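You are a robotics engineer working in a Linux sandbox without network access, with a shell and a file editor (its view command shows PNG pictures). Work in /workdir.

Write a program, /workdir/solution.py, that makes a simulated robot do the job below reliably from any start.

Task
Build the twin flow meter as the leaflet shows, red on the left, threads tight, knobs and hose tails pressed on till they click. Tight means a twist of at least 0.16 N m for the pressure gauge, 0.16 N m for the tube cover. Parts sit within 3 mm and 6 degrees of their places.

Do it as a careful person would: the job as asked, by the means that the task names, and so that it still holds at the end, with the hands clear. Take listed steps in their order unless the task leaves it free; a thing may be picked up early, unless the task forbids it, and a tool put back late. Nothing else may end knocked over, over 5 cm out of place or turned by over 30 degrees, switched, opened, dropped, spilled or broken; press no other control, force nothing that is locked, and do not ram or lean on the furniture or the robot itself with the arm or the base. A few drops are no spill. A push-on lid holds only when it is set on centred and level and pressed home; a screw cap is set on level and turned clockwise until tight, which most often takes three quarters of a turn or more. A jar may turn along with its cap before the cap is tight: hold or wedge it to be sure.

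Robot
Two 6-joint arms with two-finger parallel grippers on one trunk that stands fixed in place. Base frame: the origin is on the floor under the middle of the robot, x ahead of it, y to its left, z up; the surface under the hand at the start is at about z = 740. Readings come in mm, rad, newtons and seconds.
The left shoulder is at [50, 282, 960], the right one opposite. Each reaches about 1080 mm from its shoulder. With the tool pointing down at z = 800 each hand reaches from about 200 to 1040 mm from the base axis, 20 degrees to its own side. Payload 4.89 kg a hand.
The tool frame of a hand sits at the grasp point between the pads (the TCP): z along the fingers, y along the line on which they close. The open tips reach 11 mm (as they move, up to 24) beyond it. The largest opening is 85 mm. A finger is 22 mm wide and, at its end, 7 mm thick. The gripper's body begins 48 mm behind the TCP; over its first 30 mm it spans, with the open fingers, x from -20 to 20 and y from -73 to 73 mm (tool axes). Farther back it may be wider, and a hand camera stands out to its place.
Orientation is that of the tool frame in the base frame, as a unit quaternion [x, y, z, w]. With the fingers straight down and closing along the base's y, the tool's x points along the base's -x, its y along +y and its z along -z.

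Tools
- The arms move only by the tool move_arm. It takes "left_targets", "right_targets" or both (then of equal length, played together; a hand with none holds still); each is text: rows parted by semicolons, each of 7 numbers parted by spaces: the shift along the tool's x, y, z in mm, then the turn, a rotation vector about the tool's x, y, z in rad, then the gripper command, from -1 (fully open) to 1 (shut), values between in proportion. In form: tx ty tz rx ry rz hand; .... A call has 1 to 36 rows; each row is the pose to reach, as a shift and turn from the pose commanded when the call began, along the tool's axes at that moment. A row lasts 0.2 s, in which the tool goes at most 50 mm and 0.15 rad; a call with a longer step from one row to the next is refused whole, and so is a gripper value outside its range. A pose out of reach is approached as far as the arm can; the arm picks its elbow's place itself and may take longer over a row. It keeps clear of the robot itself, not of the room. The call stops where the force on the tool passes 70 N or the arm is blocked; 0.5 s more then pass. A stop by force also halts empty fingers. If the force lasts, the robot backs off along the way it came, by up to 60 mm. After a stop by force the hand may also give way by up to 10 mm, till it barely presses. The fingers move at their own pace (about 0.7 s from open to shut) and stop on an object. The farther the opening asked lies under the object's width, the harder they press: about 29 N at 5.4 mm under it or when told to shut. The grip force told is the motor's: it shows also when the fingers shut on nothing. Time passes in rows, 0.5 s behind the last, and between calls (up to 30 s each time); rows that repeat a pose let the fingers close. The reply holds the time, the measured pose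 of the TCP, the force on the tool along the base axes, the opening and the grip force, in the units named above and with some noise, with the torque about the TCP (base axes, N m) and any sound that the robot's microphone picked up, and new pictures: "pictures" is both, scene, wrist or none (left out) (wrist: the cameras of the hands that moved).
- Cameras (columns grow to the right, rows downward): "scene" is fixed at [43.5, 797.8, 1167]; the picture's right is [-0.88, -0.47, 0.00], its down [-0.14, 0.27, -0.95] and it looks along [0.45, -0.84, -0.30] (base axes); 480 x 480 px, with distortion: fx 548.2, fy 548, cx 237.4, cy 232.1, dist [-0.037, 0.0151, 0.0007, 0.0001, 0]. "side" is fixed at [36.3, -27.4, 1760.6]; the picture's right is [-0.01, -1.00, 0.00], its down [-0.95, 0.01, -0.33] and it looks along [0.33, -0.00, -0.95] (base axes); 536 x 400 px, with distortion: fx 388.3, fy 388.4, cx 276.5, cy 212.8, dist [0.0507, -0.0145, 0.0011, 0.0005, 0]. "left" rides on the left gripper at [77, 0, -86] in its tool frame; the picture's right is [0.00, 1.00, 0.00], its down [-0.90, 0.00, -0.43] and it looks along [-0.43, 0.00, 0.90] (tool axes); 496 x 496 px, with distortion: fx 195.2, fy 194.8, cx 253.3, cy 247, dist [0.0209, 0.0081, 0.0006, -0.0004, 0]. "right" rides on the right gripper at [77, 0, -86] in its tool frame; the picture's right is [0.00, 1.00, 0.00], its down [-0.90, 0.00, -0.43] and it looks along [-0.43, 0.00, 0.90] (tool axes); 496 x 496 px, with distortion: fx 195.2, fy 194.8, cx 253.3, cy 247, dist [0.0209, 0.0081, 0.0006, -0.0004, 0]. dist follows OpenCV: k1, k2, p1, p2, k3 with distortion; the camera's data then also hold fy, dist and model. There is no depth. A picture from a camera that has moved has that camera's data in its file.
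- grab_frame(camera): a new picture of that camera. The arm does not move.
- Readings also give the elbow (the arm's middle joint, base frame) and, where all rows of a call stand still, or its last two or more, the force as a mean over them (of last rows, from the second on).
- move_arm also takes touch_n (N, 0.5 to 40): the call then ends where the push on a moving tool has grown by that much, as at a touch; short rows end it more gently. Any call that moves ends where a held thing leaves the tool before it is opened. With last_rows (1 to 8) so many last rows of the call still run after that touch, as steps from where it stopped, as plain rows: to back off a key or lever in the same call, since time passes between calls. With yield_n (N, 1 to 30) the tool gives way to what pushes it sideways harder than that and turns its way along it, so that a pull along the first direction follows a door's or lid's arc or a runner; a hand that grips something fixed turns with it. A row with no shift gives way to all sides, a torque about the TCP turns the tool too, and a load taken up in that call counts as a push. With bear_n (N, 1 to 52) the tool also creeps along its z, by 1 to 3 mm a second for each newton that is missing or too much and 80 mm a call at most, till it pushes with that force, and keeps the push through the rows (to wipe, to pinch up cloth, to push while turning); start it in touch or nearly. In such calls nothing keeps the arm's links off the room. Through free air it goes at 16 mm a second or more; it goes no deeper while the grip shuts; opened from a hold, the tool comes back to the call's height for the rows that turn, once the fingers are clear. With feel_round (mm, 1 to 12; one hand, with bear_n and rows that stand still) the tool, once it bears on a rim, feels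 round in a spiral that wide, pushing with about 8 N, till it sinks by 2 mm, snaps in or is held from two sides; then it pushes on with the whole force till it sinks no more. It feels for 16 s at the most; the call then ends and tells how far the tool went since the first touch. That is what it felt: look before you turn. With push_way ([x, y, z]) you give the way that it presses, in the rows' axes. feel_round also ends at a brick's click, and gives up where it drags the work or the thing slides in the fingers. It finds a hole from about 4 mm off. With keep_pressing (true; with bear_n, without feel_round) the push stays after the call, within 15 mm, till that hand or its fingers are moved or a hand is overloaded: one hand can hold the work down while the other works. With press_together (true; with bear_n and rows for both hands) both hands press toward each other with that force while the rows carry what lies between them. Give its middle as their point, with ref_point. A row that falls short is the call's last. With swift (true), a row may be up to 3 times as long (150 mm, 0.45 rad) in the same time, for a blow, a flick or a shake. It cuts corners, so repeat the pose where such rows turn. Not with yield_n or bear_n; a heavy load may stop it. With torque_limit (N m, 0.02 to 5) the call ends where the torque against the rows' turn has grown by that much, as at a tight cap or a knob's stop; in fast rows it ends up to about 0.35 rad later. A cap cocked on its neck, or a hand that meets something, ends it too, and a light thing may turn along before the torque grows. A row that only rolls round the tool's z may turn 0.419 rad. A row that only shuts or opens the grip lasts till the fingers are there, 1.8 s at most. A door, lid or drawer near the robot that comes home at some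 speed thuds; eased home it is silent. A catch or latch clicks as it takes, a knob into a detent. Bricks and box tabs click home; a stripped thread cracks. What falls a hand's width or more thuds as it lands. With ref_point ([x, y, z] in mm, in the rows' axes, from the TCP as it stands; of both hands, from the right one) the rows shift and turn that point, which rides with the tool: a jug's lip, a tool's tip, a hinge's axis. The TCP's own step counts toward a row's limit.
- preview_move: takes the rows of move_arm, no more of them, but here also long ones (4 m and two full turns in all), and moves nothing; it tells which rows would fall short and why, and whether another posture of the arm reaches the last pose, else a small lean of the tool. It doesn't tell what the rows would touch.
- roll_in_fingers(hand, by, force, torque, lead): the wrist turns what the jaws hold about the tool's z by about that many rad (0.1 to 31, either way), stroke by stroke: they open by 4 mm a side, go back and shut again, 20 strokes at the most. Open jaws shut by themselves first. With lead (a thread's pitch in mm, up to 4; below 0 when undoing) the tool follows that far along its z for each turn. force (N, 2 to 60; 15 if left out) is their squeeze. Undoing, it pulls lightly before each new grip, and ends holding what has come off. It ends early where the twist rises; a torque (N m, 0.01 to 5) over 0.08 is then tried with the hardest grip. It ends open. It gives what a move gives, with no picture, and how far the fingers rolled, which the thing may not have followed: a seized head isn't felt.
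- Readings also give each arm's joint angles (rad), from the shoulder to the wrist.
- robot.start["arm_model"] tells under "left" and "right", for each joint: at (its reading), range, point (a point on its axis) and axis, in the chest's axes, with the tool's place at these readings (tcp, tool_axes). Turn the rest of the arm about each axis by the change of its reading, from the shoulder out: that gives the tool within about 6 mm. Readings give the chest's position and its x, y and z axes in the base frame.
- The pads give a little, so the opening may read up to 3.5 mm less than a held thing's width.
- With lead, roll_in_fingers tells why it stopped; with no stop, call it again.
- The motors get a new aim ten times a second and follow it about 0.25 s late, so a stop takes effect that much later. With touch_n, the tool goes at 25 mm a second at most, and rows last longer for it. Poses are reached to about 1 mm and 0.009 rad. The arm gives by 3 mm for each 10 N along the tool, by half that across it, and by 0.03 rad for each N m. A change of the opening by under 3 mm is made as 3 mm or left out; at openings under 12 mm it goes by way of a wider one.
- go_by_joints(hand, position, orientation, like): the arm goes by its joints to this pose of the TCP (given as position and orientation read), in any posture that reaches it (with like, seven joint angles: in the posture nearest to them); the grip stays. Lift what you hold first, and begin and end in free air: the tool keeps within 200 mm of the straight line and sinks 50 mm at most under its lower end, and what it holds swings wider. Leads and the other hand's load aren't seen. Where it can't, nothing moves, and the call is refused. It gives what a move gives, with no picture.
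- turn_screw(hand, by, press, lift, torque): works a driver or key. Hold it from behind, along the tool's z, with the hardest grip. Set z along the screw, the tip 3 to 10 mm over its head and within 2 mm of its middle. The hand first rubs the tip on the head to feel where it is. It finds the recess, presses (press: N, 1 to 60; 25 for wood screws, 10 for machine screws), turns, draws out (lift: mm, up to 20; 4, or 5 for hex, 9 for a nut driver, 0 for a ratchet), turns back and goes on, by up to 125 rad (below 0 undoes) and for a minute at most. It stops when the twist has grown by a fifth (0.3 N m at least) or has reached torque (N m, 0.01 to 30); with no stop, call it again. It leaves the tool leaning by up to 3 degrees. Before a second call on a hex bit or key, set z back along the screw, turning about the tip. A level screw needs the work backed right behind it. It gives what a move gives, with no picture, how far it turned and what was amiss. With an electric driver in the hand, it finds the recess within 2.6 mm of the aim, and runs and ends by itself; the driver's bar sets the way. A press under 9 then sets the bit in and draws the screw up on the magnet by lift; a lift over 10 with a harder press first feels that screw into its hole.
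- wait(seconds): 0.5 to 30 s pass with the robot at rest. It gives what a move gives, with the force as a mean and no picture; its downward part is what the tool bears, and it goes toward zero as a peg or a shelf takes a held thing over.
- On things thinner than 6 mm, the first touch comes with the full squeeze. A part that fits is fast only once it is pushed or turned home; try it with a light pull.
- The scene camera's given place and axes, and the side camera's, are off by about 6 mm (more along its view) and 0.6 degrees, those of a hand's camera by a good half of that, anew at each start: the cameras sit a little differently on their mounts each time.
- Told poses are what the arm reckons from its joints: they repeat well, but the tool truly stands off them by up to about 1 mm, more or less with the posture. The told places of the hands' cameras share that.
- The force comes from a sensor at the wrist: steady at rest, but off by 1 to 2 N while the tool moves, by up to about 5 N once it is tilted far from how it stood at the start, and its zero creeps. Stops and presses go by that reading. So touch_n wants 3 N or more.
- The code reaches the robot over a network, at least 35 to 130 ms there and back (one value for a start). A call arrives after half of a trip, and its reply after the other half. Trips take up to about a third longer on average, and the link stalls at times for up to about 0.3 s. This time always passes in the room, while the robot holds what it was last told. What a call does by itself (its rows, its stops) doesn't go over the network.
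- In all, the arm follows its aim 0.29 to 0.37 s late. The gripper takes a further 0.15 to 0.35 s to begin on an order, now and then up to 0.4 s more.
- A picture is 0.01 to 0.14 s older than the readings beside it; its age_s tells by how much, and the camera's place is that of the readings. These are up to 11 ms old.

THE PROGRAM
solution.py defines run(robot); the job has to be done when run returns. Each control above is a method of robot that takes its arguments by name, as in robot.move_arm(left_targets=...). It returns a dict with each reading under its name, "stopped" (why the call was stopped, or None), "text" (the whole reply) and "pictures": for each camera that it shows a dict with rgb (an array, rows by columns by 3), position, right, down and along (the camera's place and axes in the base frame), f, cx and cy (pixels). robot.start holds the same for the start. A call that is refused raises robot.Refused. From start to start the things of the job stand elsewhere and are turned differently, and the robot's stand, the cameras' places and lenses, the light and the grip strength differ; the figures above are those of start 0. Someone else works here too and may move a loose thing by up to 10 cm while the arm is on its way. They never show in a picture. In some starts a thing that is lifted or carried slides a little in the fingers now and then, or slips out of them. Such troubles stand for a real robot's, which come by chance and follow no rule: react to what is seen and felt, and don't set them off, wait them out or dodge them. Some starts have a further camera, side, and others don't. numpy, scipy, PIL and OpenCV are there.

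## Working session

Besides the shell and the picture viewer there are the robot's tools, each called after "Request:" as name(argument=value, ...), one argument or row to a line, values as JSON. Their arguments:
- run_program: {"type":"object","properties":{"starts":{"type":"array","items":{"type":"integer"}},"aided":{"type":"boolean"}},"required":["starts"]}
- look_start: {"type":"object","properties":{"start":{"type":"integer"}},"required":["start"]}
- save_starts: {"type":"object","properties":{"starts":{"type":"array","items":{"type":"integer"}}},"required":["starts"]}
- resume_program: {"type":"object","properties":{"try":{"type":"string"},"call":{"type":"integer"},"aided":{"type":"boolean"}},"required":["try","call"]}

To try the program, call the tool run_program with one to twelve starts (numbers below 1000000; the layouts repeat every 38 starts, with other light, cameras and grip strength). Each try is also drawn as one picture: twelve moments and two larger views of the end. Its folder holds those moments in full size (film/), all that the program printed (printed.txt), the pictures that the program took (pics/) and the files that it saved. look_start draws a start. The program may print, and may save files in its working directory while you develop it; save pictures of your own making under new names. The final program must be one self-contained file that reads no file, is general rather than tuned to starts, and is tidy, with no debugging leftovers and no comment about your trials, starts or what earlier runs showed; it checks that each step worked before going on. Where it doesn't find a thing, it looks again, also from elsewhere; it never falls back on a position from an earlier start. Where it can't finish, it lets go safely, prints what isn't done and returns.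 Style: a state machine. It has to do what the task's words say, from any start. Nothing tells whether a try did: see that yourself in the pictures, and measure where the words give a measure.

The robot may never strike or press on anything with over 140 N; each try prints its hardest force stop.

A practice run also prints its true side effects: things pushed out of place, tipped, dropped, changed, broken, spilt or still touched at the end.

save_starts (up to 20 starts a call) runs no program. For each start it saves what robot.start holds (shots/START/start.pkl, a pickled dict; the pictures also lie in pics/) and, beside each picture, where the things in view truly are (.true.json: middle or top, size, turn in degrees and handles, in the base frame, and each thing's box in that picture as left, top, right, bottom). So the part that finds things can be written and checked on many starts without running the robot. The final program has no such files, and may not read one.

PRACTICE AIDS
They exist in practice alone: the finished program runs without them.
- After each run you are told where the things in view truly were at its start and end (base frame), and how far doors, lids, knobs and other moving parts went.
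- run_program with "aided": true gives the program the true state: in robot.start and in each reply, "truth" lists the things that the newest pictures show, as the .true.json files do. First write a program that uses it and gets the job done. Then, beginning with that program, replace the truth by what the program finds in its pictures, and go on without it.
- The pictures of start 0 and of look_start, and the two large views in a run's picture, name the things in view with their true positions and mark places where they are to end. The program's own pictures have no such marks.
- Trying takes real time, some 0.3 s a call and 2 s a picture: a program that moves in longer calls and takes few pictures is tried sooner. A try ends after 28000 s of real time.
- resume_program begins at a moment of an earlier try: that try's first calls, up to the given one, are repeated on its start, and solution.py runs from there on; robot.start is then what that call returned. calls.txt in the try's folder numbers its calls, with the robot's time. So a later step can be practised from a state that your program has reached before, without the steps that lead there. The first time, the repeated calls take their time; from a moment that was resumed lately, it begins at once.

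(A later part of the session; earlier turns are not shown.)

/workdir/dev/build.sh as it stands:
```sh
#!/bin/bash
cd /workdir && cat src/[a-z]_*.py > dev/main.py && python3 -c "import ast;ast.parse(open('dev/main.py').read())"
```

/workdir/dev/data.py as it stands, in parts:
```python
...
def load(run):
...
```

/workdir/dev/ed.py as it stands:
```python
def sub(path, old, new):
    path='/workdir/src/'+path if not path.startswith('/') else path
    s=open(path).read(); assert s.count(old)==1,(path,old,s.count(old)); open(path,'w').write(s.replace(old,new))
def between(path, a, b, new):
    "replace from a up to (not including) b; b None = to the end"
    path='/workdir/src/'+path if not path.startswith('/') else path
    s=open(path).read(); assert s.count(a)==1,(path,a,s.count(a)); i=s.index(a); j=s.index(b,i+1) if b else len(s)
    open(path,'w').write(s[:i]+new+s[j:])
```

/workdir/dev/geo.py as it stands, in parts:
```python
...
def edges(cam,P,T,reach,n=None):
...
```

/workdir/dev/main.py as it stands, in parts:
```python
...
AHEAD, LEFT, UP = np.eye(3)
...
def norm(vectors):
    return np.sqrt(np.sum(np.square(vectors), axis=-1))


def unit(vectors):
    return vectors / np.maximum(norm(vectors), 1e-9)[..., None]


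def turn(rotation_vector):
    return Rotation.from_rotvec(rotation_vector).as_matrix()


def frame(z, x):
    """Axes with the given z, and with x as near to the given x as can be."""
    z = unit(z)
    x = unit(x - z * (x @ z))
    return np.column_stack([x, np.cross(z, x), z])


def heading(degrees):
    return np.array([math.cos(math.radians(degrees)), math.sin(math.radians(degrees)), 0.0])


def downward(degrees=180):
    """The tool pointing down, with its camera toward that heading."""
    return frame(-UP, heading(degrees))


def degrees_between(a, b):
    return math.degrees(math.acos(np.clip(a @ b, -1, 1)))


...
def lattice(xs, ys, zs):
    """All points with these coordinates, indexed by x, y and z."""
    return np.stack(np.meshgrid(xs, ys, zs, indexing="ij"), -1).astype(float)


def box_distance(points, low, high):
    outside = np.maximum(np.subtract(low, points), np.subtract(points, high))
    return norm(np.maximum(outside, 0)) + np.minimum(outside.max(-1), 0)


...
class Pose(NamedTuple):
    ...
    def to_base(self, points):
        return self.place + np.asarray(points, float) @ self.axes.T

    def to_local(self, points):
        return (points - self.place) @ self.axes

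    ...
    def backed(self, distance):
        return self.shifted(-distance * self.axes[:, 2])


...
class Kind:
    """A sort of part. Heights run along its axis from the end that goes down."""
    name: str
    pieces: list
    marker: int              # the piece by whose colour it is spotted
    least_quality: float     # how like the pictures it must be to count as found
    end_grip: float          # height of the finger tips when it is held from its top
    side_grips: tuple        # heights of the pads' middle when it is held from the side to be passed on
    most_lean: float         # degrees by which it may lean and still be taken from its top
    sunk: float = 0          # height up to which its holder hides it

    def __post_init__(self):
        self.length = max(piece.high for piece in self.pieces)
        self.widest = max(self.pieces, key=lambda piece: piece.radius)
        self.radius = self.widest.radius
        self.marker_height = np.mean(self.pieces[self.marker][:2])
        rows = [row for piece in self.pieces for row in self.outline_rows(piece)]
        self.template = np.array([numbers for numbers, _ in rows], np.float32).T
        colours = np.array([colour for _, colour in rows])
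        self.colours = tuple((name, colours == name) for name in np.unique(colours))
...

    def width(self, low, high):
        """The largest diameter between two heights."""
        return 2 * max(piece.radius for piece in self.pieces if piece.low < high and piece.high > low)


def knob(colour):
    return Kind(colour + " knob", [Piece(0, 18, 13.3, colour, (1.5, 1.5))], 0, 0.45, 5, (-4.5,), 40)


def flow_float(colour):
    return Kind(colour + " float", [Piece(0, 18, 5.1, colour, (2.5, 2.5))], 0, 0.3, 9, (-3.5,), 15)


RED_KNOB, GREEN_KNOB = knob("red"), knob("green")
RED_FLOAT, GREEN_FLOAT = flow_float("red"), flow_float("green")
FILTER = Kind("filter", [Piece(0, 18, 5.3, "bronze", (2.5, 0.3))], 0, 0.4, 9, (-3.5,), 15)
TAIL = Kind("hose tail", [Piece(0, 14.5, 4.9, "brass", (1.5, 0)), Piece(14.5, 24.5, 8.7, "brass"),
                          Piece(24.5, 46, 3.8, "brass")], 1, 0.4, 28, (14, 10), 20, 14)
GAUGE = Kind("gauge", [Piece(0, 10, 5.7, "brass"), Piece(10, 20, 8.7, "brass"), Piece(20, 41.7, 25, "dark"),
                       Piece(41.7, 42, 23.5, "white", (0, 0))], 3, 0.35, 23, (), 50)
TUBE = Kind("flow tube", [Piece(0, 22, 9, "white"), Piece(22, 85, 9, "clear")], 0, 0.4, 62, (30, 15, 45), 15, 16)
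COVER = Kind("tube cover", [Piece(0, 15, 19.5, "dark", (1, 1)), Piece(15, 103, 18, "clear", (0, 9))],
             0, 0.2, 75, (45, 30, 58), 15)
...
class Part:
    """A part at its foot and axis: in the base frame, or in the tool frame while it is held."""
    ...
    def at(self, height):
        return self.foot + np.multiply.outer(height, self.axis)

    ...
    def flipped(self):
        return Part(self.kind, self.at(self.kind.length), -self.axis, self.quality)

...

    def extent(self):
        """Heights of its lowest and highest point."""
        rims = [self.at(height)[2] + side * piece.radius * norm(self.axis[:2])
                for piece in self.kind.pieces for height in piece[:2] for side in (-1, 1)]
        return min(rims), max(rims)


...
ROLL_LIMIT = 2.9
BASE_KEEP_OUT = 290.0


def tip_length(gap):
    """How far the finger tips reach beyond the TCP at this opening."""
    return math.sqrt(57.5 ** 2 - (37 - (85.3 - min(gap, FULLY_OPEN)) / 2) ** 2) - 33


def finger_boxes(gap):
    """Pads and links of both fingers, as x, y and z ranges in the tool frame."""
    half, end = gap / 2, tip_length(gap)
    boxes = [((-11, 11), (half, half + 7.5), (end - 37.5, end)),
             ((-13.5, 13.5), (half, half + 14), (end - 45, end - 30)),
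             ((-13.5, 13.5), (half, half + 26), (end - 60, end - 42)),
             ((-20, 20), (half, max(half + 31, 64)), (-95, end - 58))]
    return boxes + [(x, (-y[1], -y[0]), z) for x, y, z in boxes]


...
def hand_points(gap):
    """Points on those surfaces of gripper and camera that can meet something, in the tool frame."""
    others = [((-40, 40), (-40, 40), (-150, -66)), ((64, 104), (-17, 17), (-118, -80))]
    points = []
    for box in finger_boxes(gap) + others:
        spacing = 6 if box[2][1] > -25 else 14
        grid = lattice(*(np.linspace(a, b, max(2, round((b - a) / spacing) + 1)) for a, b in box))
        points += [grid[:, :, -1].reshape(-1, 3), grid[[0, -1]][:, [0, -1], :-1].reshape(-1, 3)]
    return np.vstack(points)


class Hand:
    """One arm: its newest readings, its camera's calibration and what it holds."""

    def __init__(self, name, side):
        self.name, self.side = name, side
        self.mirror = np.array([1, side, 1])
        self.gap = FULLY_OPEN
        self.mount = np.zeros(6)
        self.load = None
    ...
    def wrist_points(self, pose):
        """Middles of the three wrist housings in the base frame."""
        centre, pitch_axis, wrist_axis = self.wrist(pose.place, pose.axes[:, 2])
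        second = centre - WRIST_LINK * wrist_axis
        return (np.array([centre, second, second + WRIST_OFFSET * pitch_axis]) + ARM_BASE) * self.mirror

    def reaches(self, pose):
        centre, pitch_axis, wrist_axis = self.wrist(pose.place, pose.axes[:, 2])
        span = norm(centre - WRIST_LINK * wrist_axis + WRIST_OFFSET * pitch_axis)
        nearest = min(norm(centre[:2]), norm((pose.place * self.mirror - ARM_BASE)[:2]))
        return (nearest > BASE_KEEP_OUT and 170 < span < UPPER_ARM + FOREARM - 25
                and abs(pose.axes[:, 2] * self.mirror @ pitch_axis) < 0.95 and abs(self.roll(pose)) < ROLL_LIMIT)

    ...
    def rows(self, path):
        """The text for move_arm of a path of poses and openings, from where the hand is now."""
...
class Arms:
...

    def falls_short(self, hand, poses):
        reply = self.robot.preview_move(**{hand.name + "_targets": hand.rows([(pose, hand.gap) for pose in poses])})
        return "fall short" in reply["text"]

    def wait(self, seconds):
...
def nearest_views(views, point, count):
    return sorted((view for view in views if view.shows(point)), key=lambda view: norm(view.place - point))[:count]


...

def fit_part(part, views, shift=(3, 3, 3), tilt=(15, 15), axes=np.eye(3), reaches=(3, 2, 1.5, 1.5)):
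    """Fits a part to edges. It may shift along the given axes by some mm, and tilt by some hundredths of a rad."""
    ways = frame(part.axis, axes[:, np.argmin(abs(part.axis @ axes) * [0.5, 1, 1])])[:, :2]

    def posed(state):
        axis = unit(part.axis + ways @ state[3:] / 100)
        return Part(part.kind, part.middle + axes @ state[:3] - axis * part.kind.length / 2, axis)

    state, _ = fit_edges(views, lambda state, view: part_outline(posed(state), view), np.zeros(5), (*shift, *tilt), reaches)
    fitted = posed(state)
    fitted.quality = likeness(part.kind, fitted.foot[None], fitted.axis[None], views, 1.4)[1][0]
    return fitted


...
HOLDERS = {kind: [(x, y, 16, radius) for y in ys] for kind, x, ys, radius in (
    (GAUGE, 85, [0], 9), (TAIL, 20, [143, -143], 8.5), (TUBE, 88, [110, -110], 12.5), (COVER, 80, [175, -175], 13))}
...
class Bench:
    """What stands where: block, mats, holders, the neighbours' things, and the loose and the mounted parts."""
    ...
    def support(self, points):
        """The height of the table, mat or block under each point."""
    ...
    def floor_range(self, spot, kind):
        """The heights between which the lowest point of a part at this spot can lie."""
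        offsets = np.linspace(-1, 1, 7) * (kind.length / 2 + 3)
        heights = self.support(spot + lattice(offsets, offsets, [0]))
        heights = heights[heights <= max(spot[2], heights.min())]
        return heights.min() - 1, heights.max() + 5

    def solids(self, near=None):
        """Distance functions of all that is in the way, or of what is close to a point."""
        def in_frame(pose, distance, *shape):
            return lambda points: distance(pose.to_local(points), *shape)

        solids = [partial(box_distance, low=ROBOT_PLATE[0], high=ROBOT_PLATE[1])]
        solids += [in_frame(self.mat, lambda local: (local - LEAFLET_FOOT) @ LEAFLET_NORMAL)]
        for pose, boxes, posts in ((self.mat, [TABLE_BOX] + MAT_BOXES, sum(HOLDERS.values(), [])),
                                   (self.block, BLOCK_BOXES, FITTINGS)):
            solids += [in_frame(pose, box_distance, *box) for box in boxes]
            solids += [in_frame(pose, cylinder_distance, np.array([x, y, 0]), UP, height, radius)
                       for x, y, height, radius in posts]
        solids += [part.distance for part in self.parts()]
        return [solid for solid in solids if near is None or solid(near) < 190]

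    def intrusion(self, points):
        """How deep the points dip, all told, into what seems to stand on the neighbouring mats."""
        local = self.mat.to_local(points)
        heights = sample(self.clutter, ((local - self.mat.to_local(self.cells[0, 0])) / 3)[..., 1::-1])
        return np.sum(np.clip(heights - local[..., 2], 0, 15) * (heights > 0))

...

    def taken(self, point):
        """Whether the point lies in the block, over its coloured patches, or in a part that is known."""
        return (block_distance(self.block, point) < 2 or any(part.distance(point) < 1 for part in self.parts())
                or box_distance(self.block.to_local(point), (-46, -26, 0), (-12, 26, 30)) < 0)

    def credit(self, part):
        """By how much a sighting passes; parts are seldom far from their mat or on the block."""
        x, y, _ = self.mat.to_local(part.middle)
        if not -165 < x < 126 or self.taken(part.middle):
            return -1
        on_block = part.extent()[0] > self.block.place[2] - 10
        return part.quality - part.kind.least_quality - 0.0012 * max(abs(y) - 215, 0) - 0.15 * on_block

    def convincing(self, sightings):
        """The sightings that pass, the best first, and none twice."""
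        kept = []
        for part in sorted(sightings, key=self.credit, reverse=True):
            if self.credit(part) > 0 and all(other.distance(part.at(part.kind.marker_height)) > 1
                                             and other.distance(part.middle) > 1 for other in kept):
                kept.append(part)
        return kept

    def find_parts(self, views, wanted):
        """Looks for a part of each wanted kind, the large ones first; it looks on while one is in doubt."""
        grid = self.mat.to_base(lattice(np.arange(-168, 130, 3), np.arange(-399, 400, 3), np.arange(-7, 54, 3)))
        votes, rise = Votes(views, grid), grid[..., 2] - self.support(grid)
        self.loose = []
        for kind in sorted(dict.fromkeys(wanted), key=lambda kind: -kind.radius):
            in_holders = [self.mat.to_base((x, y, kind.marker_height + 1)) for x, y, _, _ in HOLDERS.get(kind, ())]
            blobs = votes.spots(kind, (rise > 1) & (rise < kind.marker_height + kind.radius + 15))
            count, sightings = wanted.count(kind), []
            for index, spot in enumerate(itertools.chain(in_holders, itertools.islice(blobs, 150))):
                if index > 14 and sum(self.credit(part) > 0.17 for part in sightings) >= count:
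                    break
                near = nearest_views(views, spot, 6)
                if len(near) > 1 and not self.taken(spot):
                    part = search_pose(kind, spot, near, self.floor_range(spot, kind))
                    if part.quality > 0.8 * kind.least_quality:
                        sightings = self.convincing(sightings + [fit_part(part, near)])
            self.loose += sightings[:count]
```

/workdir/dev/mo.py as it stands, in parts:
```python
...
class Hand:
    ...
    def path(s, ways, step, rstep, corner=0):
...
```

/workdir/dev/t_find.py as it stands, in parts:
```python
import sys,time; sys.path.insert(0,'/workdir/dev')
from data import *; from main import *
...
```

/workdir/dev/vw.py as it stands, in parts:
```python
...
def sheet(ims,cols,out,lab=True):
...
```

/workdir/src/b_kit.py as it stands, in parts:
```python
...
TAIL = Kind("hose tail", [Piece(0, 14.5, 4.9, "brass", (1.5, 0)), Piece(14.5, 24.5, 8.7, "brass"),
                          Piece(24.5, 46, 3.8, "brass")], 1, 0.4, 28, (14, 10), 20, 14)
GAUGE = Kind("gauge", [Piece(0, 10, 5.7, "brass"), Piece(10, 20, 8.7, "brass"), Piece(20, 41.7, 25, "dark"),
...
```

View /tmp/a.png

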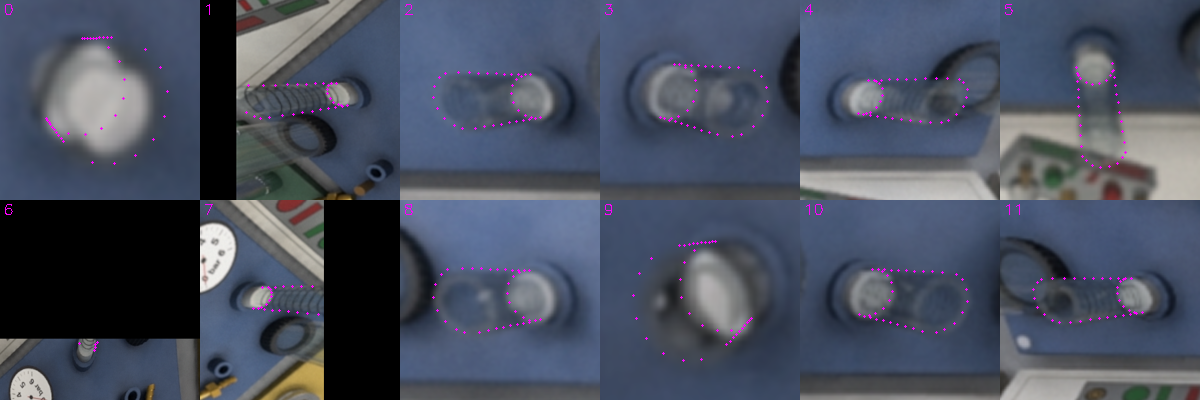

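```bash
cd /workdir; python3 - <<'EOF'
import sys; sys.path.insert(0,'/workdir/dev')
from ed import *
between('f_bench.py','    def credit','    def convincing','''    def credit(self, part):
        """By how much a sighting passes; parts are often in their holders, seldom far off or on the block."""
        x, y, _ = self.mat.to_local(part.middle)
        if not -165 < x < 126 or self.taken(part.middle):
            return -1
        in_holder = part.lean < 8 and any(math.dist((x, y), holder[:2]) < 6 for holder in HOLDERS.get(part.kind, ()))
        on_block = part.extent()[0] > self.block.place[2] - 25
        return (part.quality - part.kind.least_quality
                + 0.15 * in_holder - 0.3 * on_block - 0.0012 * max(abs(y) - 215, 0))

''')
sub('f_bench.py','''    def solids(self, near=None):
        """Distance functions of all that is in the way, or of what is close to a point."""''','''    def solids(self, near, reach=190):
        """Distance functions of all that comes within reach of a point."""''')
sub('f_bench.py','if near is None or solid(near) < 190]','if solid(near) < reach]')
between('b_kit.py','    def width(self','def knob','''    def radii(self, heights):
        return np.max([np.where((piece.low <= heights) & (heights <= piece.high), piece.radius, 0)
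                       for piece in self.pieces], axis=0)


''')
sub('b_kit.py','''    def extent(self):''','''    def points(self):
        """Points on its surface."""
        heights = np.linspace(0, self.kind.length, 2 + round(self.kind.length / 6))
        ring = np.array([heading(degrees) for degrees in range(0, 360, 45)]) @ upright_frame(self.axis).T
        return (self.at(heights)[:, None] + self.kind.radii(heights)[:, None, None] * ring).reshape(-1, 3)

    def extent(self):''')
sub('a_geometry.py','''def heading(''','''def upright_frame(z):
    """Axes with the given z and a level y."""
    return frame(z, UP if abs(z[2]) < 0.999 else AHEAD)


def heading(''')
sub('c_arms.py','''    def falls_short(self, hand, poses):
        reply = self.robot.preview_move(**{hand.name + "_targets": hand.rows([(pose, hand.gap) for pose in poses])})
        return "fall short" in reply["text"]
''','''    def falls_short(self, hand, path):
        """Asks the robot whether it could follow a path."""
        every = math.ceil(len(path) / 36)
        try:
            reply = self.robot.preview_move(**{hand.name + "_targets": hand.rows(path[::-every][::-1])})
        except self.robot.Refused:
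            return True
        return "fall short" in reply["text"]
''')
sub('c_arms.py','''class Hand:''','''def hand_distance(pose, gap, points):
    local = pose.to_local(points)
    return np.min([box_distance(local, *zip(*box)) for box in finger_boxes(gap) + BODY_BOXES], axis=0)


class Hand:''')
sub('c_arms.py','''    others = [((-40, 40), (-40, 40), (-150, -66)), ((64, 104), (-17, 17), (-118, -80))]
''','')
sub('c_arms.py','finger_boxes(gap) + others','finger_boxes(gap) + BODY_BOXES')
sub('c_arms.py','''BASE_KEEP_OUT = 290.0
''','''BASE_KEEP_OUT = 290.0
PAD_HALF_WIDTH = 11.0
BODY_BOXES = [((-40, 40), (-40, 40), (-150, -66)), ((64, 104), (-17, 17), (-118, -80))]
''')
sub('c_arms.py','boxes = [((-11, 11), (half','boxes = [((-PAD_HALF_WIDTH, PAD_HALF_WIDTH), (half')
EOF
cat > src/g_grasps.py <<'EOF'
# --------------------------------------------------------------------------
# Choosing grasps and placements
# --------------------------------------------------------------------------

MOST_TILT = 47.0
OTHER_ARM_POSTS = np.array([[60.0, 420.0], [50.0, 282.0]])


class Purpose(Enum):
    SEAT = auto()
    PASS_ON = auto()
    MOVE = auto()


class Grasp(NamedTuple):
    cost: float
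    pose: Pose
    width: float         # of the part between the pads
    gap: float           # opening on the way in
    standoff: float      # length of the straight way in
    purpose: Purpose


def make_grasps(cost, tips, axes, width, depth, purpose):
    """The variants of one way to hold a part: camera to either side, and a wide or a narrow opening."""
    place = tips - axes[:, 2] * tip_length(width)
    return [Grasp(cost + extra + 5 * (purpose is Purpose.PASS_ON and side > 0), Pose(place, axes * [side, side, 1]),
                  width, width + play, depth + 22, purpose)
            for side in (1, -1) for play, extra in ((10, 0), (6, 4))]


def contact(kind, tips, axes):
    """The width between the pads, and the heights along which they touch the part."""
    heights = np.arange(0.5, kind.length)
    local = Pose(tips, axes).to_local(np.outer(heights, UP))
    radii = kind.radii(heights) * (abs(local[:, 0]) < PAD_HALF_WIDTH) * (local[:, 2] < 0)
    return 2 * radii.max(), heights[(radii > radii.max() - 2) & (radii > 0)]


@cache
def local_grasps(kind):
    """Ways to hold a part, in its own frame, in groups of one direction of approach."""
    side_depths = [(0, min(kind.radius - 1.8, 9)), (4, min(kind.radius - 2.8, 4))]
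    balance = kind.marker_height if kind is TAIL else kind.length / 2
    groups = []
    for pitch in (0, 10, 20, 30, 40, 50, 60, 75, 90, 105, 120, 135):
        z = -turn(LEFT * math.radians(pitch)) @ UP
        axes = np.column_stack([np.cross(LEFT, z), LEFT, z])
        ways = []
        if pitch <= kind.most_lean:
            middle = (kind.end_grip + kind.length) / 2
            ways += [(0.3 * pitch + 1.5 * less, UP * middle + z * (middle - kind.end_grip - less), Purpose.SEAT)
                     for less in (0, 1.5, 3)]
        if pitch == 90:
            ways += [(15 + 2 * rank + extra, UP * height + z * depth, Purpose.PASS_ON)
                     for rank, height in enumerate(kind.side_grips) for extra, depth in side_depths]
        if pitch >= 40:
            corner = PAD_HALF_WIDTH * np.sign(90 - pitch) * axes[:, 0]
            ways += [(45 + extra, UP * (balance + shift) - AHEAD * depth - corner, Purpose.MOVE)
                     for shift in np.arange(-7.5, 8, 1.5) for extra, depth in side_depths]
        group = []
        for cost, tips, purpose in ways:
            width, heights = contact(kind, tips, axes)
            if len(heights) >= 5:
                cost += (purpose is Purpose.MOVE) * (0.5 * abs(heights.mean() - balance) + max(10 - len(heights), 0))
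                depth = max((tips - Part(kind, np.zeros(3), UP).points()) @ z) if pitch < 40 else 2 * kind.radius
                group += make_grasps(cost, tips, axes, width, min(depth, 40), purpose)
        groups.append(group)
    if kind.length < 60:
        axes = frame(-AHEAD, LEFT)
        groups.append([grasp for extra, depth in side_depths for grasp in make_grasps(
            55 + extra, UP * kind.length / 2 - AHEAD * depth, axes, kind.length, 2 * kind.radius, Purpose.MOVE)])
    return [group for group in groups if group]


def grasps(part):
    """All ways to hold a part with the tool not too far from upright, in the base frame."""
    for degrees in range(0, 360, 15):
        own = Pose(part.foot, upright_frame(part.axis) @ turn(UP * math.radians(degrees)))
        for group in local_grasps(part.kind):
            tilt = degrees_between(own.axes @ group[0].pose.axes[:, 2], -UP)
            for grasp in group if tilt <= MOST_TILT else ():
                yield grasp._replace(cost=grasp.cost + 0.15 * tilt + 0.002 * tilt ** 2,
                                     pose=Pose(own.to_base(grasp.pose.place), own.axes @ grasp.pose.axes))


def cheapest_first(costs, surcharge):
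    """Yields indices and totals in the order of cost plus surcharge, working out as few surcharges as it can."""
    queue = [(cost, index, False) for index, cost in enumerate(costs)]
    heapq.heapify(queue)
    while queue:
        cost, index, final = heapq.heappop(queue)
        if final:
            yield index, cost
        elif (extra := surcharge(index)) < math.inf:
            heapq.heappush(queue, (cost + extra, index, True))


def crowding(solids, points):
    """A cost that grows as the points come near the solids, and has no bound where they would touch."""
    gaps = np.array([solid(points).min() for solid in solids] + [100])
    return np.sum(40 * np.exp(-gaps / 1.2) + 6 * np.exp(-gaps / 6)) if gaps.min() > 0.5 else math.inf


def arm_strain(hand, pose):
    """A cost for turning to a pose and for nearing the arm's limits; without bound beyond them."""
    outliers = np.vstack([pose.to_base([(90, 0, -100), (0, 0, -100)]), hand.wrist_points(pose)])
    room = norm((outliers * -hand.mirror * [-1, 1, -1])[:, None, :2] - OTHER_ARM_POSTS).min()
    if room < 105 or not hand.reaches(pose):
        return math.inf
    roll = hand.roll(pose)
    return abs(roll - hand.roll(hand.pose)) + 8 * max(abs(roll) - 2.3, 0) + 0.3 * max(140 - room, 0)


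def ranked_grasps(bench, hand, part):
    """Yields the grasps of a part that are free for a hand, the best first, with their full costs."""
    options, solids = list(grasps(part)), bench.solids(part.middle)

    def surcharge(index):
        grasp = options[index]
        strain = max(arm_strain(hand, grasp.pose.backed(distance)) for distance in (0, grasp.standoff))
        if strain == math.inf:
            return strain
        points = grasp.pose.to_base(hand_points(round(grasp.gap)))
        sweep = np.vstack([points - grasp.pose.axes[:, 2] * distance for distance in (-0.5, 12, grasp.standoff)])
        return strain + crowding(solids, sweep) + 3 * math.sqrt(bench.intrusion(points))

    for index, cost in cheapest_first([grasp.cost for grasp in options], surcharge):
        yield options[index]._replace(cost=cost)


def placement(load, foot, axes):
    """The tool's pose that brings its load to a foot and to axes; their x is toward where the tool then points."""
    toward = UP if abs(load.axis[2]) < 0.9 else AHEAD
    tool = axes @ frame(load.axis, toward).T
    return Pose(foot - tool @ load.foot, tool)


def ranked_placements(bench, hand, targets):
    """Yields the tool's poses for targets of cost, foot and axes that are free for a hand, the best first."""
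    poses = [placement(hand.load, foot, axes) for _, foot, axes in targets]
    points = hand_points(round(hand.width + 8))

    def surcharge(index):
        pose = poses[index]
        strain = arm_strain(hand, pose)
        if strain == math.inf:
            return strain
        return strain + crowding(bench.solids(pose.place), pose.to_base(points) + 3 * UP)

    for index, _ in cheapest_first([cost for cost, _, _ in targets], surcharge):
        yield poses[index]


def free_spots(bench, kind, upright):
    """Targets for putting a part down on the blue mat; those with the most room around them cost least."""
    places = bench.mat.to_base(lattice(np.arange(-100, 101, 10), np.arange(-185, 186, 10), [0]).reshape(-1, 3))
    solids = [solid for solid in bench.solids(bench.mat.place, 400) if solid(places + UP * 3).max() > 25]
    targets = []
    for degrees in range(0, 360, 30):
        axes = frame(UP, heading(degrees)) if upright else frame(heading(degrees), -UP)
        feet = places if upright else places + UP * kind.radius - axes[:, 2] * kind.length / 2
        spine = feet[:, None] + np.outer(np.linspace(3, kind.length - 3, 5), axes[:, 2])
        room = np.min([solid(spine).min(1) for solid in solids], axis=0) - kind.radius
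        margin = (np.array([125, 205]) - abs(bench.mat.to_local(spine)[..., :2])).min((1, 2))
        costs = 1.5 * np.maximum(35 - room, 0) + 1.5 * np.maximum(35 - margin, 0)
        targets += [(cost, foot, axes) for cost, foot in zip(costs[room > 5], feet[room > 5])]
    return targets


EOF
bash dev/build.sh
cat > dev/t_plan.py <<'EOF'
import sys,time,glob,pickle; sys.path.insert(0,'/workdir/dev')
from main import *
KN={k.name:k for k in (GAUGE,COVER,RED_KNOB,GREEN_KNOB,TUBE,TAIL,FILTER,RED_FLOAT,GREEN_FLOAT)}
ORDER=[RED_KNOB,GREEN_KNOB,TAIL,TAIL,FILTER,GAUGE,TUBE,TUBE,RED_FLOAT,GREEN_FLOAT,COVER,COVER]
for f in sorted(glob.glob('/tmp/bench_*.pkl')):
    bl,mat,parts,cl=pickle.load(open(f,'rb')); B=Bench(bl,mat); B.clutter=cl; B.loose=[Part(KN[n],a,b,q) for n,a,b,q in parts]
    H=Hand('left',1),Hand('right',-1)
    for h in H: h.pose=Pose(np.array([450,200.*h.side,950]),downward())
    out=[]; t0=time.process_time()
    for k in ORDER:
        c=[p for p in B.loose if p.kind is k]
        if not c: continue
        p=c[0]
        if p.lean<12: p.foot=np.array([*p.middle[:2],max(B.support(p.middle),p.foot[2]-2)]); p.axis=UP
        G=[next(ranked_grasps(B,h,p),None) for h in H]; g=min((g for g in G if g),key=lambda g:g.cost,default=None)
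        if g is None: out.append('%s NONE'%k.name)
        elif g.cost>(38 if g.purpose is Purpose.PASS_ON else 20): out.append('%s l%.0f %s %.0f t%.0f w%.0f+%.0f'%(k.name,p.lean,g.purpose.name,g.cost,degrees_between(g.pose.axes[:,2],-UP),g.width,g.gap-g.width))
        B.loose.remove(p)
    print(f[11:-4],int(f[11:-4])%38,'%.0fs'%(time.process_time()-t0),' | '.join(out))
EOF
export OMP_NUM_THREADS=1 OPENBLAS_NUM_THREADS=1; python3 dev/t_find.py 154 | head -1; time python3 dev/t_plan.py
```

```text
154 (10, 1) 
152 0 21s hose tail l93 MOVE 72 t3 w17+10 | filter l0 SEAT 24 t10 w11+10
153 1 11s hose tail l87 PASS_ON 44 t3 w17+10 | filter l0 SEAT 23 t0 w11+10
154 2 16s hose tail l91 MOVE 78 t32 w17+10 | red float l0 SEAT 22 t10 w10+10 | green float l0 SEAT 24 t10 w10+10
155 3 15s hose tail l87 PASS_ON 45 t3 w17+10 | hose tail l87 MOVE 99 t15 w46+10 | green float l0 SEAT 25 t10 w10+10
156 4 22s hose tail l92 MOVE 80 t15 w46+10 | filter l0 SEAT 39 t10 w11+10 | green float l0 SEAT 38 t0 w10+10
160 8 22s hose tail l89 MOVE 106 t14 w17+6 | filter l82 MOVE 95 t38 w11+10
161 9 22s filter l77 MOVE 113 t37 w11+10
162 10 26s hose tail l90 MOVE 74 t30 w17+10 | filter l0 SEAT 21 t10 w11+10 | red float l77 MOVE 98 t27 w10+10 | green float l98 MOVE 60 t7 w10+10
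163 11 11s hose tail l92 PASS_ON 48 t2 w17+6 | gauge l48 SEAT 31 t2 w50+10
164 12 16s green knob l30 SEAT 21 t20 w27+10 | hose tail l90 PASS_ON 43 t0 w17+10 | hose tail l90 MOVE 68 t0 w17+10
166 14 29s hose tail l90 MOVE 90 t15 w8+10 | filter l88 MOVE 135 t28 w11+10 | green float l0 SEAT 92 t10 w10+10
167 15 10s red knob l26 SEAT 21 t13 w27+10 | hose tail l91 PASS_ON 49 t1 w17+6 | red float l0 SEAT 36 t0 w10+10
31 31 34s hose tail NONE | hose tail l89 MOVE 71 t31 w17+10 | tube cover l91 PASS_ON 87 t30 w36+6
32 32 19s hose tail l88 PASS_ON 54 t2 w17+10 | filter l94 MOVE 63 t11 w11+10 | green float l97 MOVE 61 t8 w10+10
5 5 13s hose tail l90 PASS_ON 56 t0 w17+6 | red float l0 SEAT 23 t0 w10+10
6 6 24s red knob l31 SEAT 22 t11 w27+10 | hose tail l97 MOVE 71 t7 w17+10 | hose tail l92 PASS_ON 48 t2 w17+10 | gauge l48 SEAT 25 t13 w50+10 | green float l0 SEAT 28 t10 w10+10
real	5m11.189s
user	5m11.129s
sys	0m0.016s
```

```bash
cd /workdir; python3 - <<'EOF'
import sys; sys.path.insert(0,'/workdir/dev')
from ed import *
sub('g_grasps.py','''    side_depths = [(0, min(kind.radius - 1.8, 9)), (4, min(kind.radius - 2.8, 4))]
''','''    deepest = min(kind.radius - 2, kind.radius / 2 + 0.6)
    side_depths = [(0, deepest), (6, 0.65 * deepest)]
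''')
sub('e_parts.py','''axes=np.eye(3), reaches=(3, 2, 1.5, 1.5)):
    """Fits a part to edges. It may shift along the given axes by some mm, and tilt by some hundredths of a rad."""
    ways = frame(part.axis, axes[:, np.argmin(abs(part.axis @ axes) * [0.5, 1, 1])])[:, :2]
''','''tool=None, reaches=(3, 2, 1.5, 1.5)):
    """Fits a part to edges; it may shift by some mm and tilt by some hundredths of a rad.

    It shifts along the base's axes, and tilts upward and sideways. In a tool it shifts along the axes of that,
    and tilts toward a pad and along the pads.
    """
    axes, ways = (np.eye(3), upright_frame(part.axis)) if tool is None else (tool, frame(part.axis, tool[:, 1]))
''')
sub('e_parts.py','ways @ state[3:] / 100','ways[:, :2] @ state[3:] / 100')
sub('f_bench.py','''    def taken(self''','''    def settled(self, part, views):
        """A part that all but stands or lies on something flat is fitted again as doing just that."""
        kind, level = part.kind, self.support(part.at(np.linspace(0.2, 0.8, 3) * part.kind.length))
        slack = 2 + 260 / kind.length
        if part.lean < slack:
            flat = Part(kind, part.middle - UP * kind.length / 2, UP)
        elif abs(part.lean - 90) < slack and np.ptp(level) == 0:
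            axis = unit(part.axis * [1, 1, 0])
            flat = Part(kind, part.middle - axis * kind.length / 2, axis)
        else:
            return part
        floors = self.floor_range(part.middle, kind)
        drops = np.array([floors[0] + 1, floors[1] - 5]) + self.holder_lift(flat) - flat.extent()[0]
        drop = drops[abs(drops).argmin()]
        if abs(drop) > 3.5:
            return part
        flat.foot = flat.foot + UP * drop
        return fit_part(flat, views, (3, 3, 0.05), (0.05, 0.05 if flat.lean < 45 else 15), reaches=(2, 1.5))

    def in_holder(self, part):
        place = self.mat.to_local(part.foot)[:2]
        return part.lean < 8 and any(math.dist(place, holder[:2]) < 6 for holder in HOLDERS.get(part.kind, ()))

    def holder_lift(self, part):
        return {GAUGE: 4, TAIL: 2}.get(part.kind, 0) * self.in_holder(part)

    def taken(self''')
sub('f_bench.py','''        in_holder = part.lean < 8 and any(math.dist((x, y), holder[:2]) < 6 for holder in HOLDERS.get(part.kind, ()))
''','')
sub('f_bench.py','0.15 * in_holder','0.15 * self.in_holder(part)')
sub('f_bench.py','self.loose += sightings[:count]','self.loose += [self.settled(part, nearest_views(views, part.middle, 6)) for part in sightings[:count]]')
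EOF
bash dev/build.sh; export OMP_NUM_THREADS=1 OPENBLAS_NUM_THREADS=1; python3 dev/t_find.py | grep -v ') $'
cat > /tmp/f.py <<'EOF'
import sys,time,glob,pickle; sys.path.insert(0,'/workdir/dev')
from main import *
KN={k.name:k for k in (GAUGE,COVER,RED_KNOB,GREEN_KNOB,TUBE,TAIL,FILTER,RED_FLOAT,GREEN_FLOAT)}
for r in (152,154,155,156,160,31):
    bl,mat,parts,cl=pickle.load(open('/tmp/bench_%d.pkl'%r,'rb')); B=Bench(bl,mat); B.clutter=cl; B.loose=[Part(KN[n],a,b,q) for n,a,b,q in parts if 'knob' not in n]
    for p in B.loose:
        if p.kind is not TAIL: continue
        S=B.solids(p.middle); res=[]
        for g in grasps(p):
            if g.purpose is not Purpose.PASS_ON: continue
            pts=g.pose.to_base(hand_points(round(g.gap))); gaps=np.array([s(pts).min() for s in S]); i=gaps.argsort()[:3]
            res.append((g.cost+crowding(S,pts),round(g.cost),gaps[i].round(1).tolist(),[getattr(getattr(S[k],'__self__',None),'kind',None) and S[k].__self__.kind.name or int(k) for k in i],round(B.intrusion(pts))))
        res.sort(key=lambda t:(t[0],-t[2][0])); print(r,(p.middle-bl.place).round(1),p.axis.round(2),round(min(res[0][0],999)),res[0][1:])
EOF
python3 /tmp/f.py
```

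```text
32 (13, 1) tube cover q0.41 e7.8 l1
152 (20, 2) hose tail 0.59 x0.50[-21, -260, -15] l5
153 (13, 1) tube cover 0.39 x0.32[-78, -48, -28] l87
154 (12, 2) tube cover 0.38 x0.29[-76, -31, -29] l93
gauge        q min 0.69 med 0.75 e med 1.0 lean med 0.0 false max 0.36 med 0.21
tube cover   q min 0.37 med 0.54 e med 1.0 lean med 0.8 false max 0.33 med 0.26
red knob     q min 0.84 med 0.94 e med 1.0 lean med 0.0 false max 0.50 med 0.00
green knob   q min 0.61 med 0.90 e med 0.9 lean med 0.0 false max 0.00 med 0.00
flow tube    q min 0.56 med 0.70 e med 0.9 lean med 0.0 false max 0.50 med 0.41
hose tail    q min 0.58 med 0.71 e med 0.9 lean med 0.0 false max 0.54 med 0.48
filter       q min 0.57 med 0.75 e med 0.9 lean med 0.0 false max 0.40 med 0.00
red float    q min 0.36 med 0.80 e med 1.1 lean med 0.0 false max 0.32 med 0.00
green float  q min 0.63 med 0.91 e med 0.9 lean med 0.0 false max 0.36 med 0.00
152 [ 35.1 147.5 -27.3] [-0.68  0.74  0.  ] 999 (26, [-4.0, 0.6, 2.9], [5, 'tube cover', 'hose tail'], 0)
152 [114.6 -44.8 -27.3] [ 0.33 -0.94  0.  ] 24 (15, [4.2, 4.9, 11.0], [2, 'hose tail', 4], 0)
154 [  38.  -159.6  -27.3] [ 0.9  -0.44  0.  ] 28 (17, [4.2, 4.9, 6.8], [2, 'hose tail', 5], 0)
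154 [ 59.6 217.2 -31.1] [ 0.43  0.9  -0.02] 999 (33, [-0.7, 3.2, 4.0], [2, 'hose tail', 3], 0)
155 [  22.2 -135.1  -27.3] [-0.97  0.25  0.  ] 33 (17, [3.3, 4.2, 4.9], [8, 2, 'hose tail'], 0)
155 [149.8 179.8 -27.3] [0.06 1.   0.  ] 999 (27, [-0.8, -0.4, 2.9], [2, 7, 'hose tail'], 4)
156 [  29.6 -159.2  -27.3] [0.47 0.88 0.  ] 24 (15, [4.2, 4.9, 12.4], [2, 'hose tail', 'tube cover'], 0)
156 [ 83.3 161.9 -27.3] [-0.32  0.95 -0.  ] 82 (28, [0.9, 1.2, 3.2], [2, 5, 'hose tail'], 0)
160 [  49.5 -168.9  -27.3] [0.99 0.14 0.  ] 27 (15, [4.2, 4.8, 4.9], [2, 5, 'hose tail'], 0)
160 [ 45.3 127.2 -27.3] [ 0.99  0.16 -0.  ] 999 (33, [0.1, 0.9, 3.2], [8, 2, 'hose tail'], 0)
31 [ 45.9 219.3 -37.3] [ 0.98 -0.2   0.  ] 999 (33, [-3.1, -1.2, 0.9], [2, 3, 1], 4)
31 [  67.7 -176.1  -27.3] [0.49 0.87 0.  ] 77 (26, [0.6, 1.4, 5.1], [2, 'tube cover', 'hose tail'], 3)
```

```bash
cd /workdir; python3 - <<'EOF'
import sys; sys.path.insert(0,'/workdir/dev')
from ed import *
sub('b_kit.py','28, (14, 10), 20','28, (14, 10, 18, 21), 20')
between('g_grasps.py','def make_grasps','def grasps(','''def variants(cost, tips, axes, width, standoff, purpose):
    """One way to hold a part, with the camera to either side and with a wide or a narrow opening."""
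    place = tips - axes[:, 2] * tip_length(width)
    return [Grasp(cost + extra + 5 * (purpose is Purpose.PASS_ON and side > 0), Pose(place, axes * [side, side, 1]),
                  width, width + play, standoff, purpose)
            for side in (1, -1) for play, extra in ((10, 0), (6, 4))]


def side_depths(kind):
    """How far the tips may go past the axis of a lying part, each with its cost."""
    deepest = min(kind.radius - 2, kind.radius / 2 + 0.6)
    return [(deepest, 0), (0.65 * deepest, 6)]


def flank_grasps(kind, pitch):
    """Ways to hold a part by its flanks, in its own frame, with the tool at so many degrees to its axis."""
    z = -turn(LEFT * math.radians(pitch)) @ UP
    axes = np.column_stack([np.cross(LEFT, z), LEFT, z])
    balance = kind.marker_height if kind is TAIL else kind.length / 2
    ways = []
    if pitch <= kind.most_lean:
        middle = (kind.end_grip + kind.length) / 2
        ways += [(0.4 * pitch + 1.5 * less + abs(aside),
                  UP * middle + z * (middle - kind.end_grip - less) + axes[:, 0] * aside, Purpose.SEAT)
                 for less in (0, 1.5, 3) for aside in ((0, 4, -4) if kind.radius < 15 else (0,))]
    if pitch == 90:
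        ways += [(15 + 2 * rank + extra, UP * height + z * depth, Purpose.PASS_ON)
                 for rank, height in enumerate(kind.side_grips) for depth, extra in side_depths(kind)]
    if pitch >= 40:
        corner = PAD_HALF_WIDTH * np.sign(90 - pitch) * axes[:, 0]
        ways += [(45 + extra, UP * (balance + shift) - AHEAD * depth - corner, Purpose.MOVE)
                 for shift in np.arange(-4, 4.5) * (1 + kind.length / 20) for depth, extra in side_depths(kind)]
    heights, surface = np.arange(0.5, kind.length), Part(kind, np.zeros(3), UP).points()
    for cost, tips, purpose in ways:
        x, _, beyond = Pose(tips, axes).to_local(np.outer(heights, UP)).T
        radii = kind.radii(heights) * (abs(x) < PAD_HALF_WIDTH) * (beyond < 0)
        touched = heights[radii > max(radii.max() - 2, 0)]
        if len(touched) >= 5:
            if purpose is Purpose.MOVE:
                cost += 0.5 * abs(touched.mean() - balance) + max(10 - len(touched), 0)
            standoff = 22 + min(max((tips - surface) @ z), 2 * kind.radius)
            yield from variants(cost, tips, axes, 2 * radii.max(), standoff, purpose)


def end_grasps(kind):
    """Ways to hold a short part by its two ends, in its own frame."""
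    for skew, aside, (depth, extra) in itertools.product((0, 0.17, -0.17), (0, 3, -3, 6, -6), side_depths(kind)):
        if kind.length < 60 and abs(aside) + abs(skew) * kind.length / 2 < 8:
            axes = frame(-AHEAD, LEFT + skew * UP)
            tips = UP * kind.length / 2 - AHEAD * depth + axes[:, 0] * aside
            yield from variants(58 + extra + abs(aside) + 20 * abs(skew), tips, axes,
                                kind.length + 5 * abs(skew), 22 + 2 * kind.radius, Purpose.MOVE)


@cache
def local_grasps(kind):
    """All ways to hold a part in its own frame, in groups of one direction of approach."""
    groups = [flank_grasps(kind, pitch) for pitch in (0, 10, 20, 30, 40, 50, 60, 75, 90, 105, 120, 135)]
    return [group for group in map(list, groups + [end_grasps(kind)]) if group]


''')
between('g_grasps.py','def crowding','def arm_strain','''def crowding(solids, points):
    """For sets of points, a cost that grows as they near the solids, and has no bound where they would touch."""
    gaps = np.maximum([solid(points).min(-1) for solid in solids], 0)
    return np.where(gaps.min(0) > 0.5, np.sum(40 * np.exp(-gaps / 1.2) + 6 * np.exp(-gaps / 6), 0), math.inf)


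''')
between('g_grasps.py','def ranked_grasps','def placement(','''def ranked_grasps(bench, hand, part):
    """Yields the grasps of a part that are free for a hand, the best first, with their full costs."""
    options, solids = list(grasps(part)), bench.solids(part.middle)
    tips = np.array([grasp.pose.to_base(tip_points(round(grasp.gap))) for grasp in options])
    at_tips = crowding(bench.solids(part.middle, 40 + part.kind.length / 2), tips)

    def surcharge(index):
        grasp = options[index]
        strain = max(arm_strain(hand, grasp.pose.backed(distance)) for distance in (0, grasp.standoff))
        if strain == math.inf:
            return strain
        points = grasp.pose.to_base(hand_points(round(grasp.gap)))
        sweep = np.vstack([points - grasp.pose.axes[:, 2] * distance for distance in (0, 12, grasp.standoff)])
        return strain + max(crowding(solids, sweep) - at_tips[index], 0) + 3 * math.sqrt(bench.intrusion(points))

    for index, cost in cheapest_first([grasp.cost for grasp in options] + at_tips, surcharge):
        yield options[index]._replace(cost=cost)


''')
sub('g_grasps.py','for index, cost in enumerate(costs)]','for index, cost in enumerate(costs) if cost < math.inf]')
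between('g_grasps.py','def ranked_placements','def free_spots','''def ranked_placements(bench, hand, targets):
    """Yields the tool's poses for targets of cost, foot and axes that are free for a hand, the best first."""
    def surcharge(index):
        pose = placement(hand.load, *targets[index][1:])
        strain = arm_strain(hand, pose)
        if strain == math.inf:
            return strain
        return strain + crowding(bench.solids(pose.place), pose.to_base(hand_points(round(hand.width + 8))) + 3 * UP)

    for index, _ in cheapest_first([cost for cost, _, _ in targets], surcharge):
        yield placement(hand.load, *targets[index][1:])


''')
sub('c_arms.py','''def hand_distance(''','''@cache
def tip_points(gap):
    points = hand_points(gap)
    return points[points[:, 2] == points[:, 2].max()]


def hand_distance(''')
sub('/workdir/dev/t_plan.py',"        if p.lean<12: p.foot=np.array([*p.middle[:2],max(B.support(p.middle),p.foot[2]-2)]); p.axis=UP\n","")
sub('/workdir/dev/t_plan.py',"g.gap-g.width))","g.gap-g.width)+why(B,g))")
sub('/workdir/dev/t_plan.py',"for f in sorted(","""def why(B,g):
    S=B.solids(g.pose.place,1e9); pts=g.pose.to_base(hand_points(round(g.gap))); gaps=np.array([s(pts).min() for s in S])
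    N=['plate','leaf','table','blue','green','yellow']+['hold']*7+['block']*2+['fit']*9+[p.kind.name[-4:] for p in B.parts()]
    return ' '+','.join('%s%.1f'%(N[i],gaps[i]) for i in gaps.argsort() if gaps[i]<2.8)+(' i%.0f'%B.intrusion(pts) if B.intrusion(pts)>1 else '')
for f in sorted(""")
EOF
bash dev/build.sh; export OMP_NUM_THREADS=1 OPENBLAS_NUM_THREADS=1; time python3 dev/t_plan.py
```

```text
152 0 4s hose tail l90 MOVE 62 t0 w17+10  | filter l0 SEAT 24 t0 w11+10 blue2.2
153 1 4s 
154 2 5s hose tail l91 MOVE 74 t22 w17+10  | green float l0 SEAT 22 t0 w10+10 blue2.2
155 3 3s hose tail l90 MOVE 72 t15 w8+10  | green float l0 SEAT 24 t10 w10+10 
156 4 3s hose tail l90 MOVE 70 t15 w8+10  | green float l0 SEAT 27 t0 w10+10 blue2.2
160 8 3s hose tail l90 MOVE 77 t0 w47+10  | filter l90 MOVE 103 t30 w11+10  i43
161 9 5s filter l90 MOVE 121 t40 w11+10 blue2.7 i107
162 10 4s hose tail l90 PASS_ON 64 t0 w17+10 blue1.3 i26 | red float l90 MOVE 105 t30 w10+10  i22 | green float l90 MOVE 61 t0 w10+10 table2.2
163 11 4s gauge l48 SEAT 36 t2 w50+10 block2.2
164 12 3s green knob l34 SEAT 21 t24 w27+10  | hose tail l90 PASS_ON 39 t0 w17+10 hold2.7
166 14 6s green knob l29 SEAT 20 t9 w27+10  | hose tail l90 MOVE 74 t15 w8+10  | filter l90 MOVE 144 t30 w11+10 blue1.6 i299 | green float l0 SEAT 85 t10 w10+6 green2.2,over2.6,blue2.8 i97
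167 15 3s red knob l28 SEAT 23 t20 w27+10  | red float l0 SEAT 36 t0 w10+10 blue2.2 i14
31 31 6s hose tail NONE | hose tail l90 MOVE 66 t30 w17+10  | tube cover l91 MOVE 84 t22 w36+10  i9
32 32 2s hose tail l90 PASS_ON 48 t0 w17+10  i59 | filter l90 MOVE 62 t0 w11+10 table2.3 | green float l90 MOVE 62 t0 w10+10 table2.2
5 5 4s hose tail l90 PASS_ON 51 t0 w17+6 hold1.5
6 6 3s red knob l30 SEAT 23 t10 w27+10  | hose tail l90 PASS_ON 41 t0 w17+10 hold2.8 | hose tail l92 PASS_ON 38 t2 w17+10 blue2.5 | gauge l48 SEAT 28 t18 w50+10  | green float l0 SEAT 25 t10 w10+10 
real	1m2.408s
user	1m1.106s
sys	0m1.276s
```

```bash
cd /workdir; python3 - <<'EOF'
import sys; sys.path.insert(0,'/workdir/dev')
from ed import *
between('g_grasps.py','def end_grasps','def cheapest_first','''def end_grasps(kind, skew, tilt):
    """Ways to hold a short part by its two ends, in its own frame; a tilted pad fits into a narrow gap."""
    axes = turn(AHEAD * skew) @ turn(UP * tilt) @ frame(-AHEAD, LEFT)
    corner = PAD_HALF_WIDTH * np.sign(tilt) * axes[:, 0]
    depth = kind.radius - 2.5 if tilt else side_depths(kind)[0][0]
    for aside in (0, 2, -2) if kind.length < 60 else ():
        tips = UP * kind.length / 2 - AHEAD * depth + LEFT * aside + corner
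        ends = Pose(tips, axes).to_local(np.outer([0, kind.length], UP))
        if abs(ends[:, 0]).max() < PAD_HALF_WIDTH - 1 and ends[:, 2].max() < -1:
            yield from variants(60 + 2 * abs(aside) + 20 * abs(skew), tips, axes,
                                kind.length + 5 * abs(skew), 22 + 2 * kind.radius, Purpose.MOVE)


@cache
def local_grasps(kind):
    """All ways to hold a part in its own frame, in groups of one direction of approach."""
    groups = [flank_grasps(kind, pitch) for pitch in (0, 10, 20, 30, 40, 50, 60, 75, 90, 105, 120, 135)]
    groups += [end_grasps(kind, skew, tilt) for skew in (0, 0.15, -0.15) for tilt in (0, 0.6, -0.6)]
    return [group for group in map(list, groups) if group]


def grasps(part):
    """All ways to hold a part with the tool not too far from upright, in the base frame."""
    senses = [part, part.flipped()] if part.kind.symmetric else [part]
    for sense, degrees in itertools.product(senses, range(0, 360, 15)):
        own = Pose(sense.foot, upright_frame(sense.axis) @ turn(UP * math.radians(degrees)))
        for group in local_grasps(part.kind):
            tilt = degrees_between(own.axes @ group[0].pose.axes[:, 2], -UP)
            for grasp in group if tilt <= MOST_TILT else ():
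                yield grasp._replace(cost=grasp.cost + 0.15 * tilt + 0.002 * tilt ** 2,
                                     pose=Pose(own.to_base(grasp.pose.place), own.axes @ grasp.pose.axes))


''')
sub('b_kit.py','''holder hides it
''','''holder hides it
    symmetric: bool = False  # whether either end may go down
''')
sub('b_kit.py','0, 0.3, 9, (-3.5,), 15)','0, 0.3, 9, (-3.5,), 15, symmetric=True)')
EOF
bash dev/build.sh; export OMP_NUM_THREADS=1 OPENBLAS_NUM_THREADS=1; time python3 dev/t_plan.py | grep -E "MOVE|NONE"
cat > /tmp/f.py <<'EOF'
import sys,glob,pickle; sys.path.insert(0,'/workdir/dev')
from main import *; from vw import sheet
ims=[];lab=[]
for r in (160,161,162,166,32,167):
    bl,mat,parts,cl=pickle.load(open('/tmp/bench_%d.pkl'%r,'rb'))
    im=cv2.applyColorMap(np.uint8(np.clip(cl*2.5,0,255)),cv2.COLORMAP_TURBO)[...,::-1].copy(); im[:,156-77]=255; im[:,156+77]=255
    im=cv2.resize(im[::-1,::-1],None,fx=2,fy=2,interpolation=0); ims.append(im); lab.append(r)
sheet(ims,2,'/tmp/a.png',lab)
EOF
python3 /tmp/f.py
```

```text
152 0 4s hose tail l90 MOVE 62 t0 w17+10  | filter l0 SEAT 24 t0 w11+10 blue2.2
154 2 5s hose tail l91 MOVE 74 t22 w17+10  | green float l0 SEAT 22 t0 w10+10 blue2.2
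155 3 3s hose tail l90 MOVE 72 t15 w8+10  | green float l0 SEAT 24 t10 w10+10 
156 4 3s hose tail l90 MOVE 70 t15 w8+10  | green float l0 SEAT 27 t0 w10+10 blue2.2
160 8 2s hose tail l90 MOVE 79 t0 w47+10  | filter l90 MOVE 103 t30 w11+10  i43
161 9 5s filter l90 MOVE 121 t40 w11+10 blue2.7 i107
162 10 4s hose tail l90 PASS_ON 64 t0 w17+10 blue1.3 i26 | red float l90 MOVE 105 t30 w10+10  i22
166 14 6s green knob l29 SEAT 20 t9 w27+10  | hose tail l90 MOVE 74 t15 w8+10  | filter l90 MOVE 144 t30 w11+10 blue1.6 i299 | green float l0 SEAT 85 t10 w10+6 green2.2,over2.6,blue2.8 i97
31 31 6s hose tail NONE | hose tail l90 MOVE 66 t30 w17+10  | tube cover l91 MOVE 84 t22 w36+10  i9
32 32 3s hose tail l90 PASS_ON 48 t0 w17+10  i59 | filter l90 MOVE 62 t0 w11+10 table2.3
real	1m1.020s
user	0m59.716s
sys	0m1.283s
```

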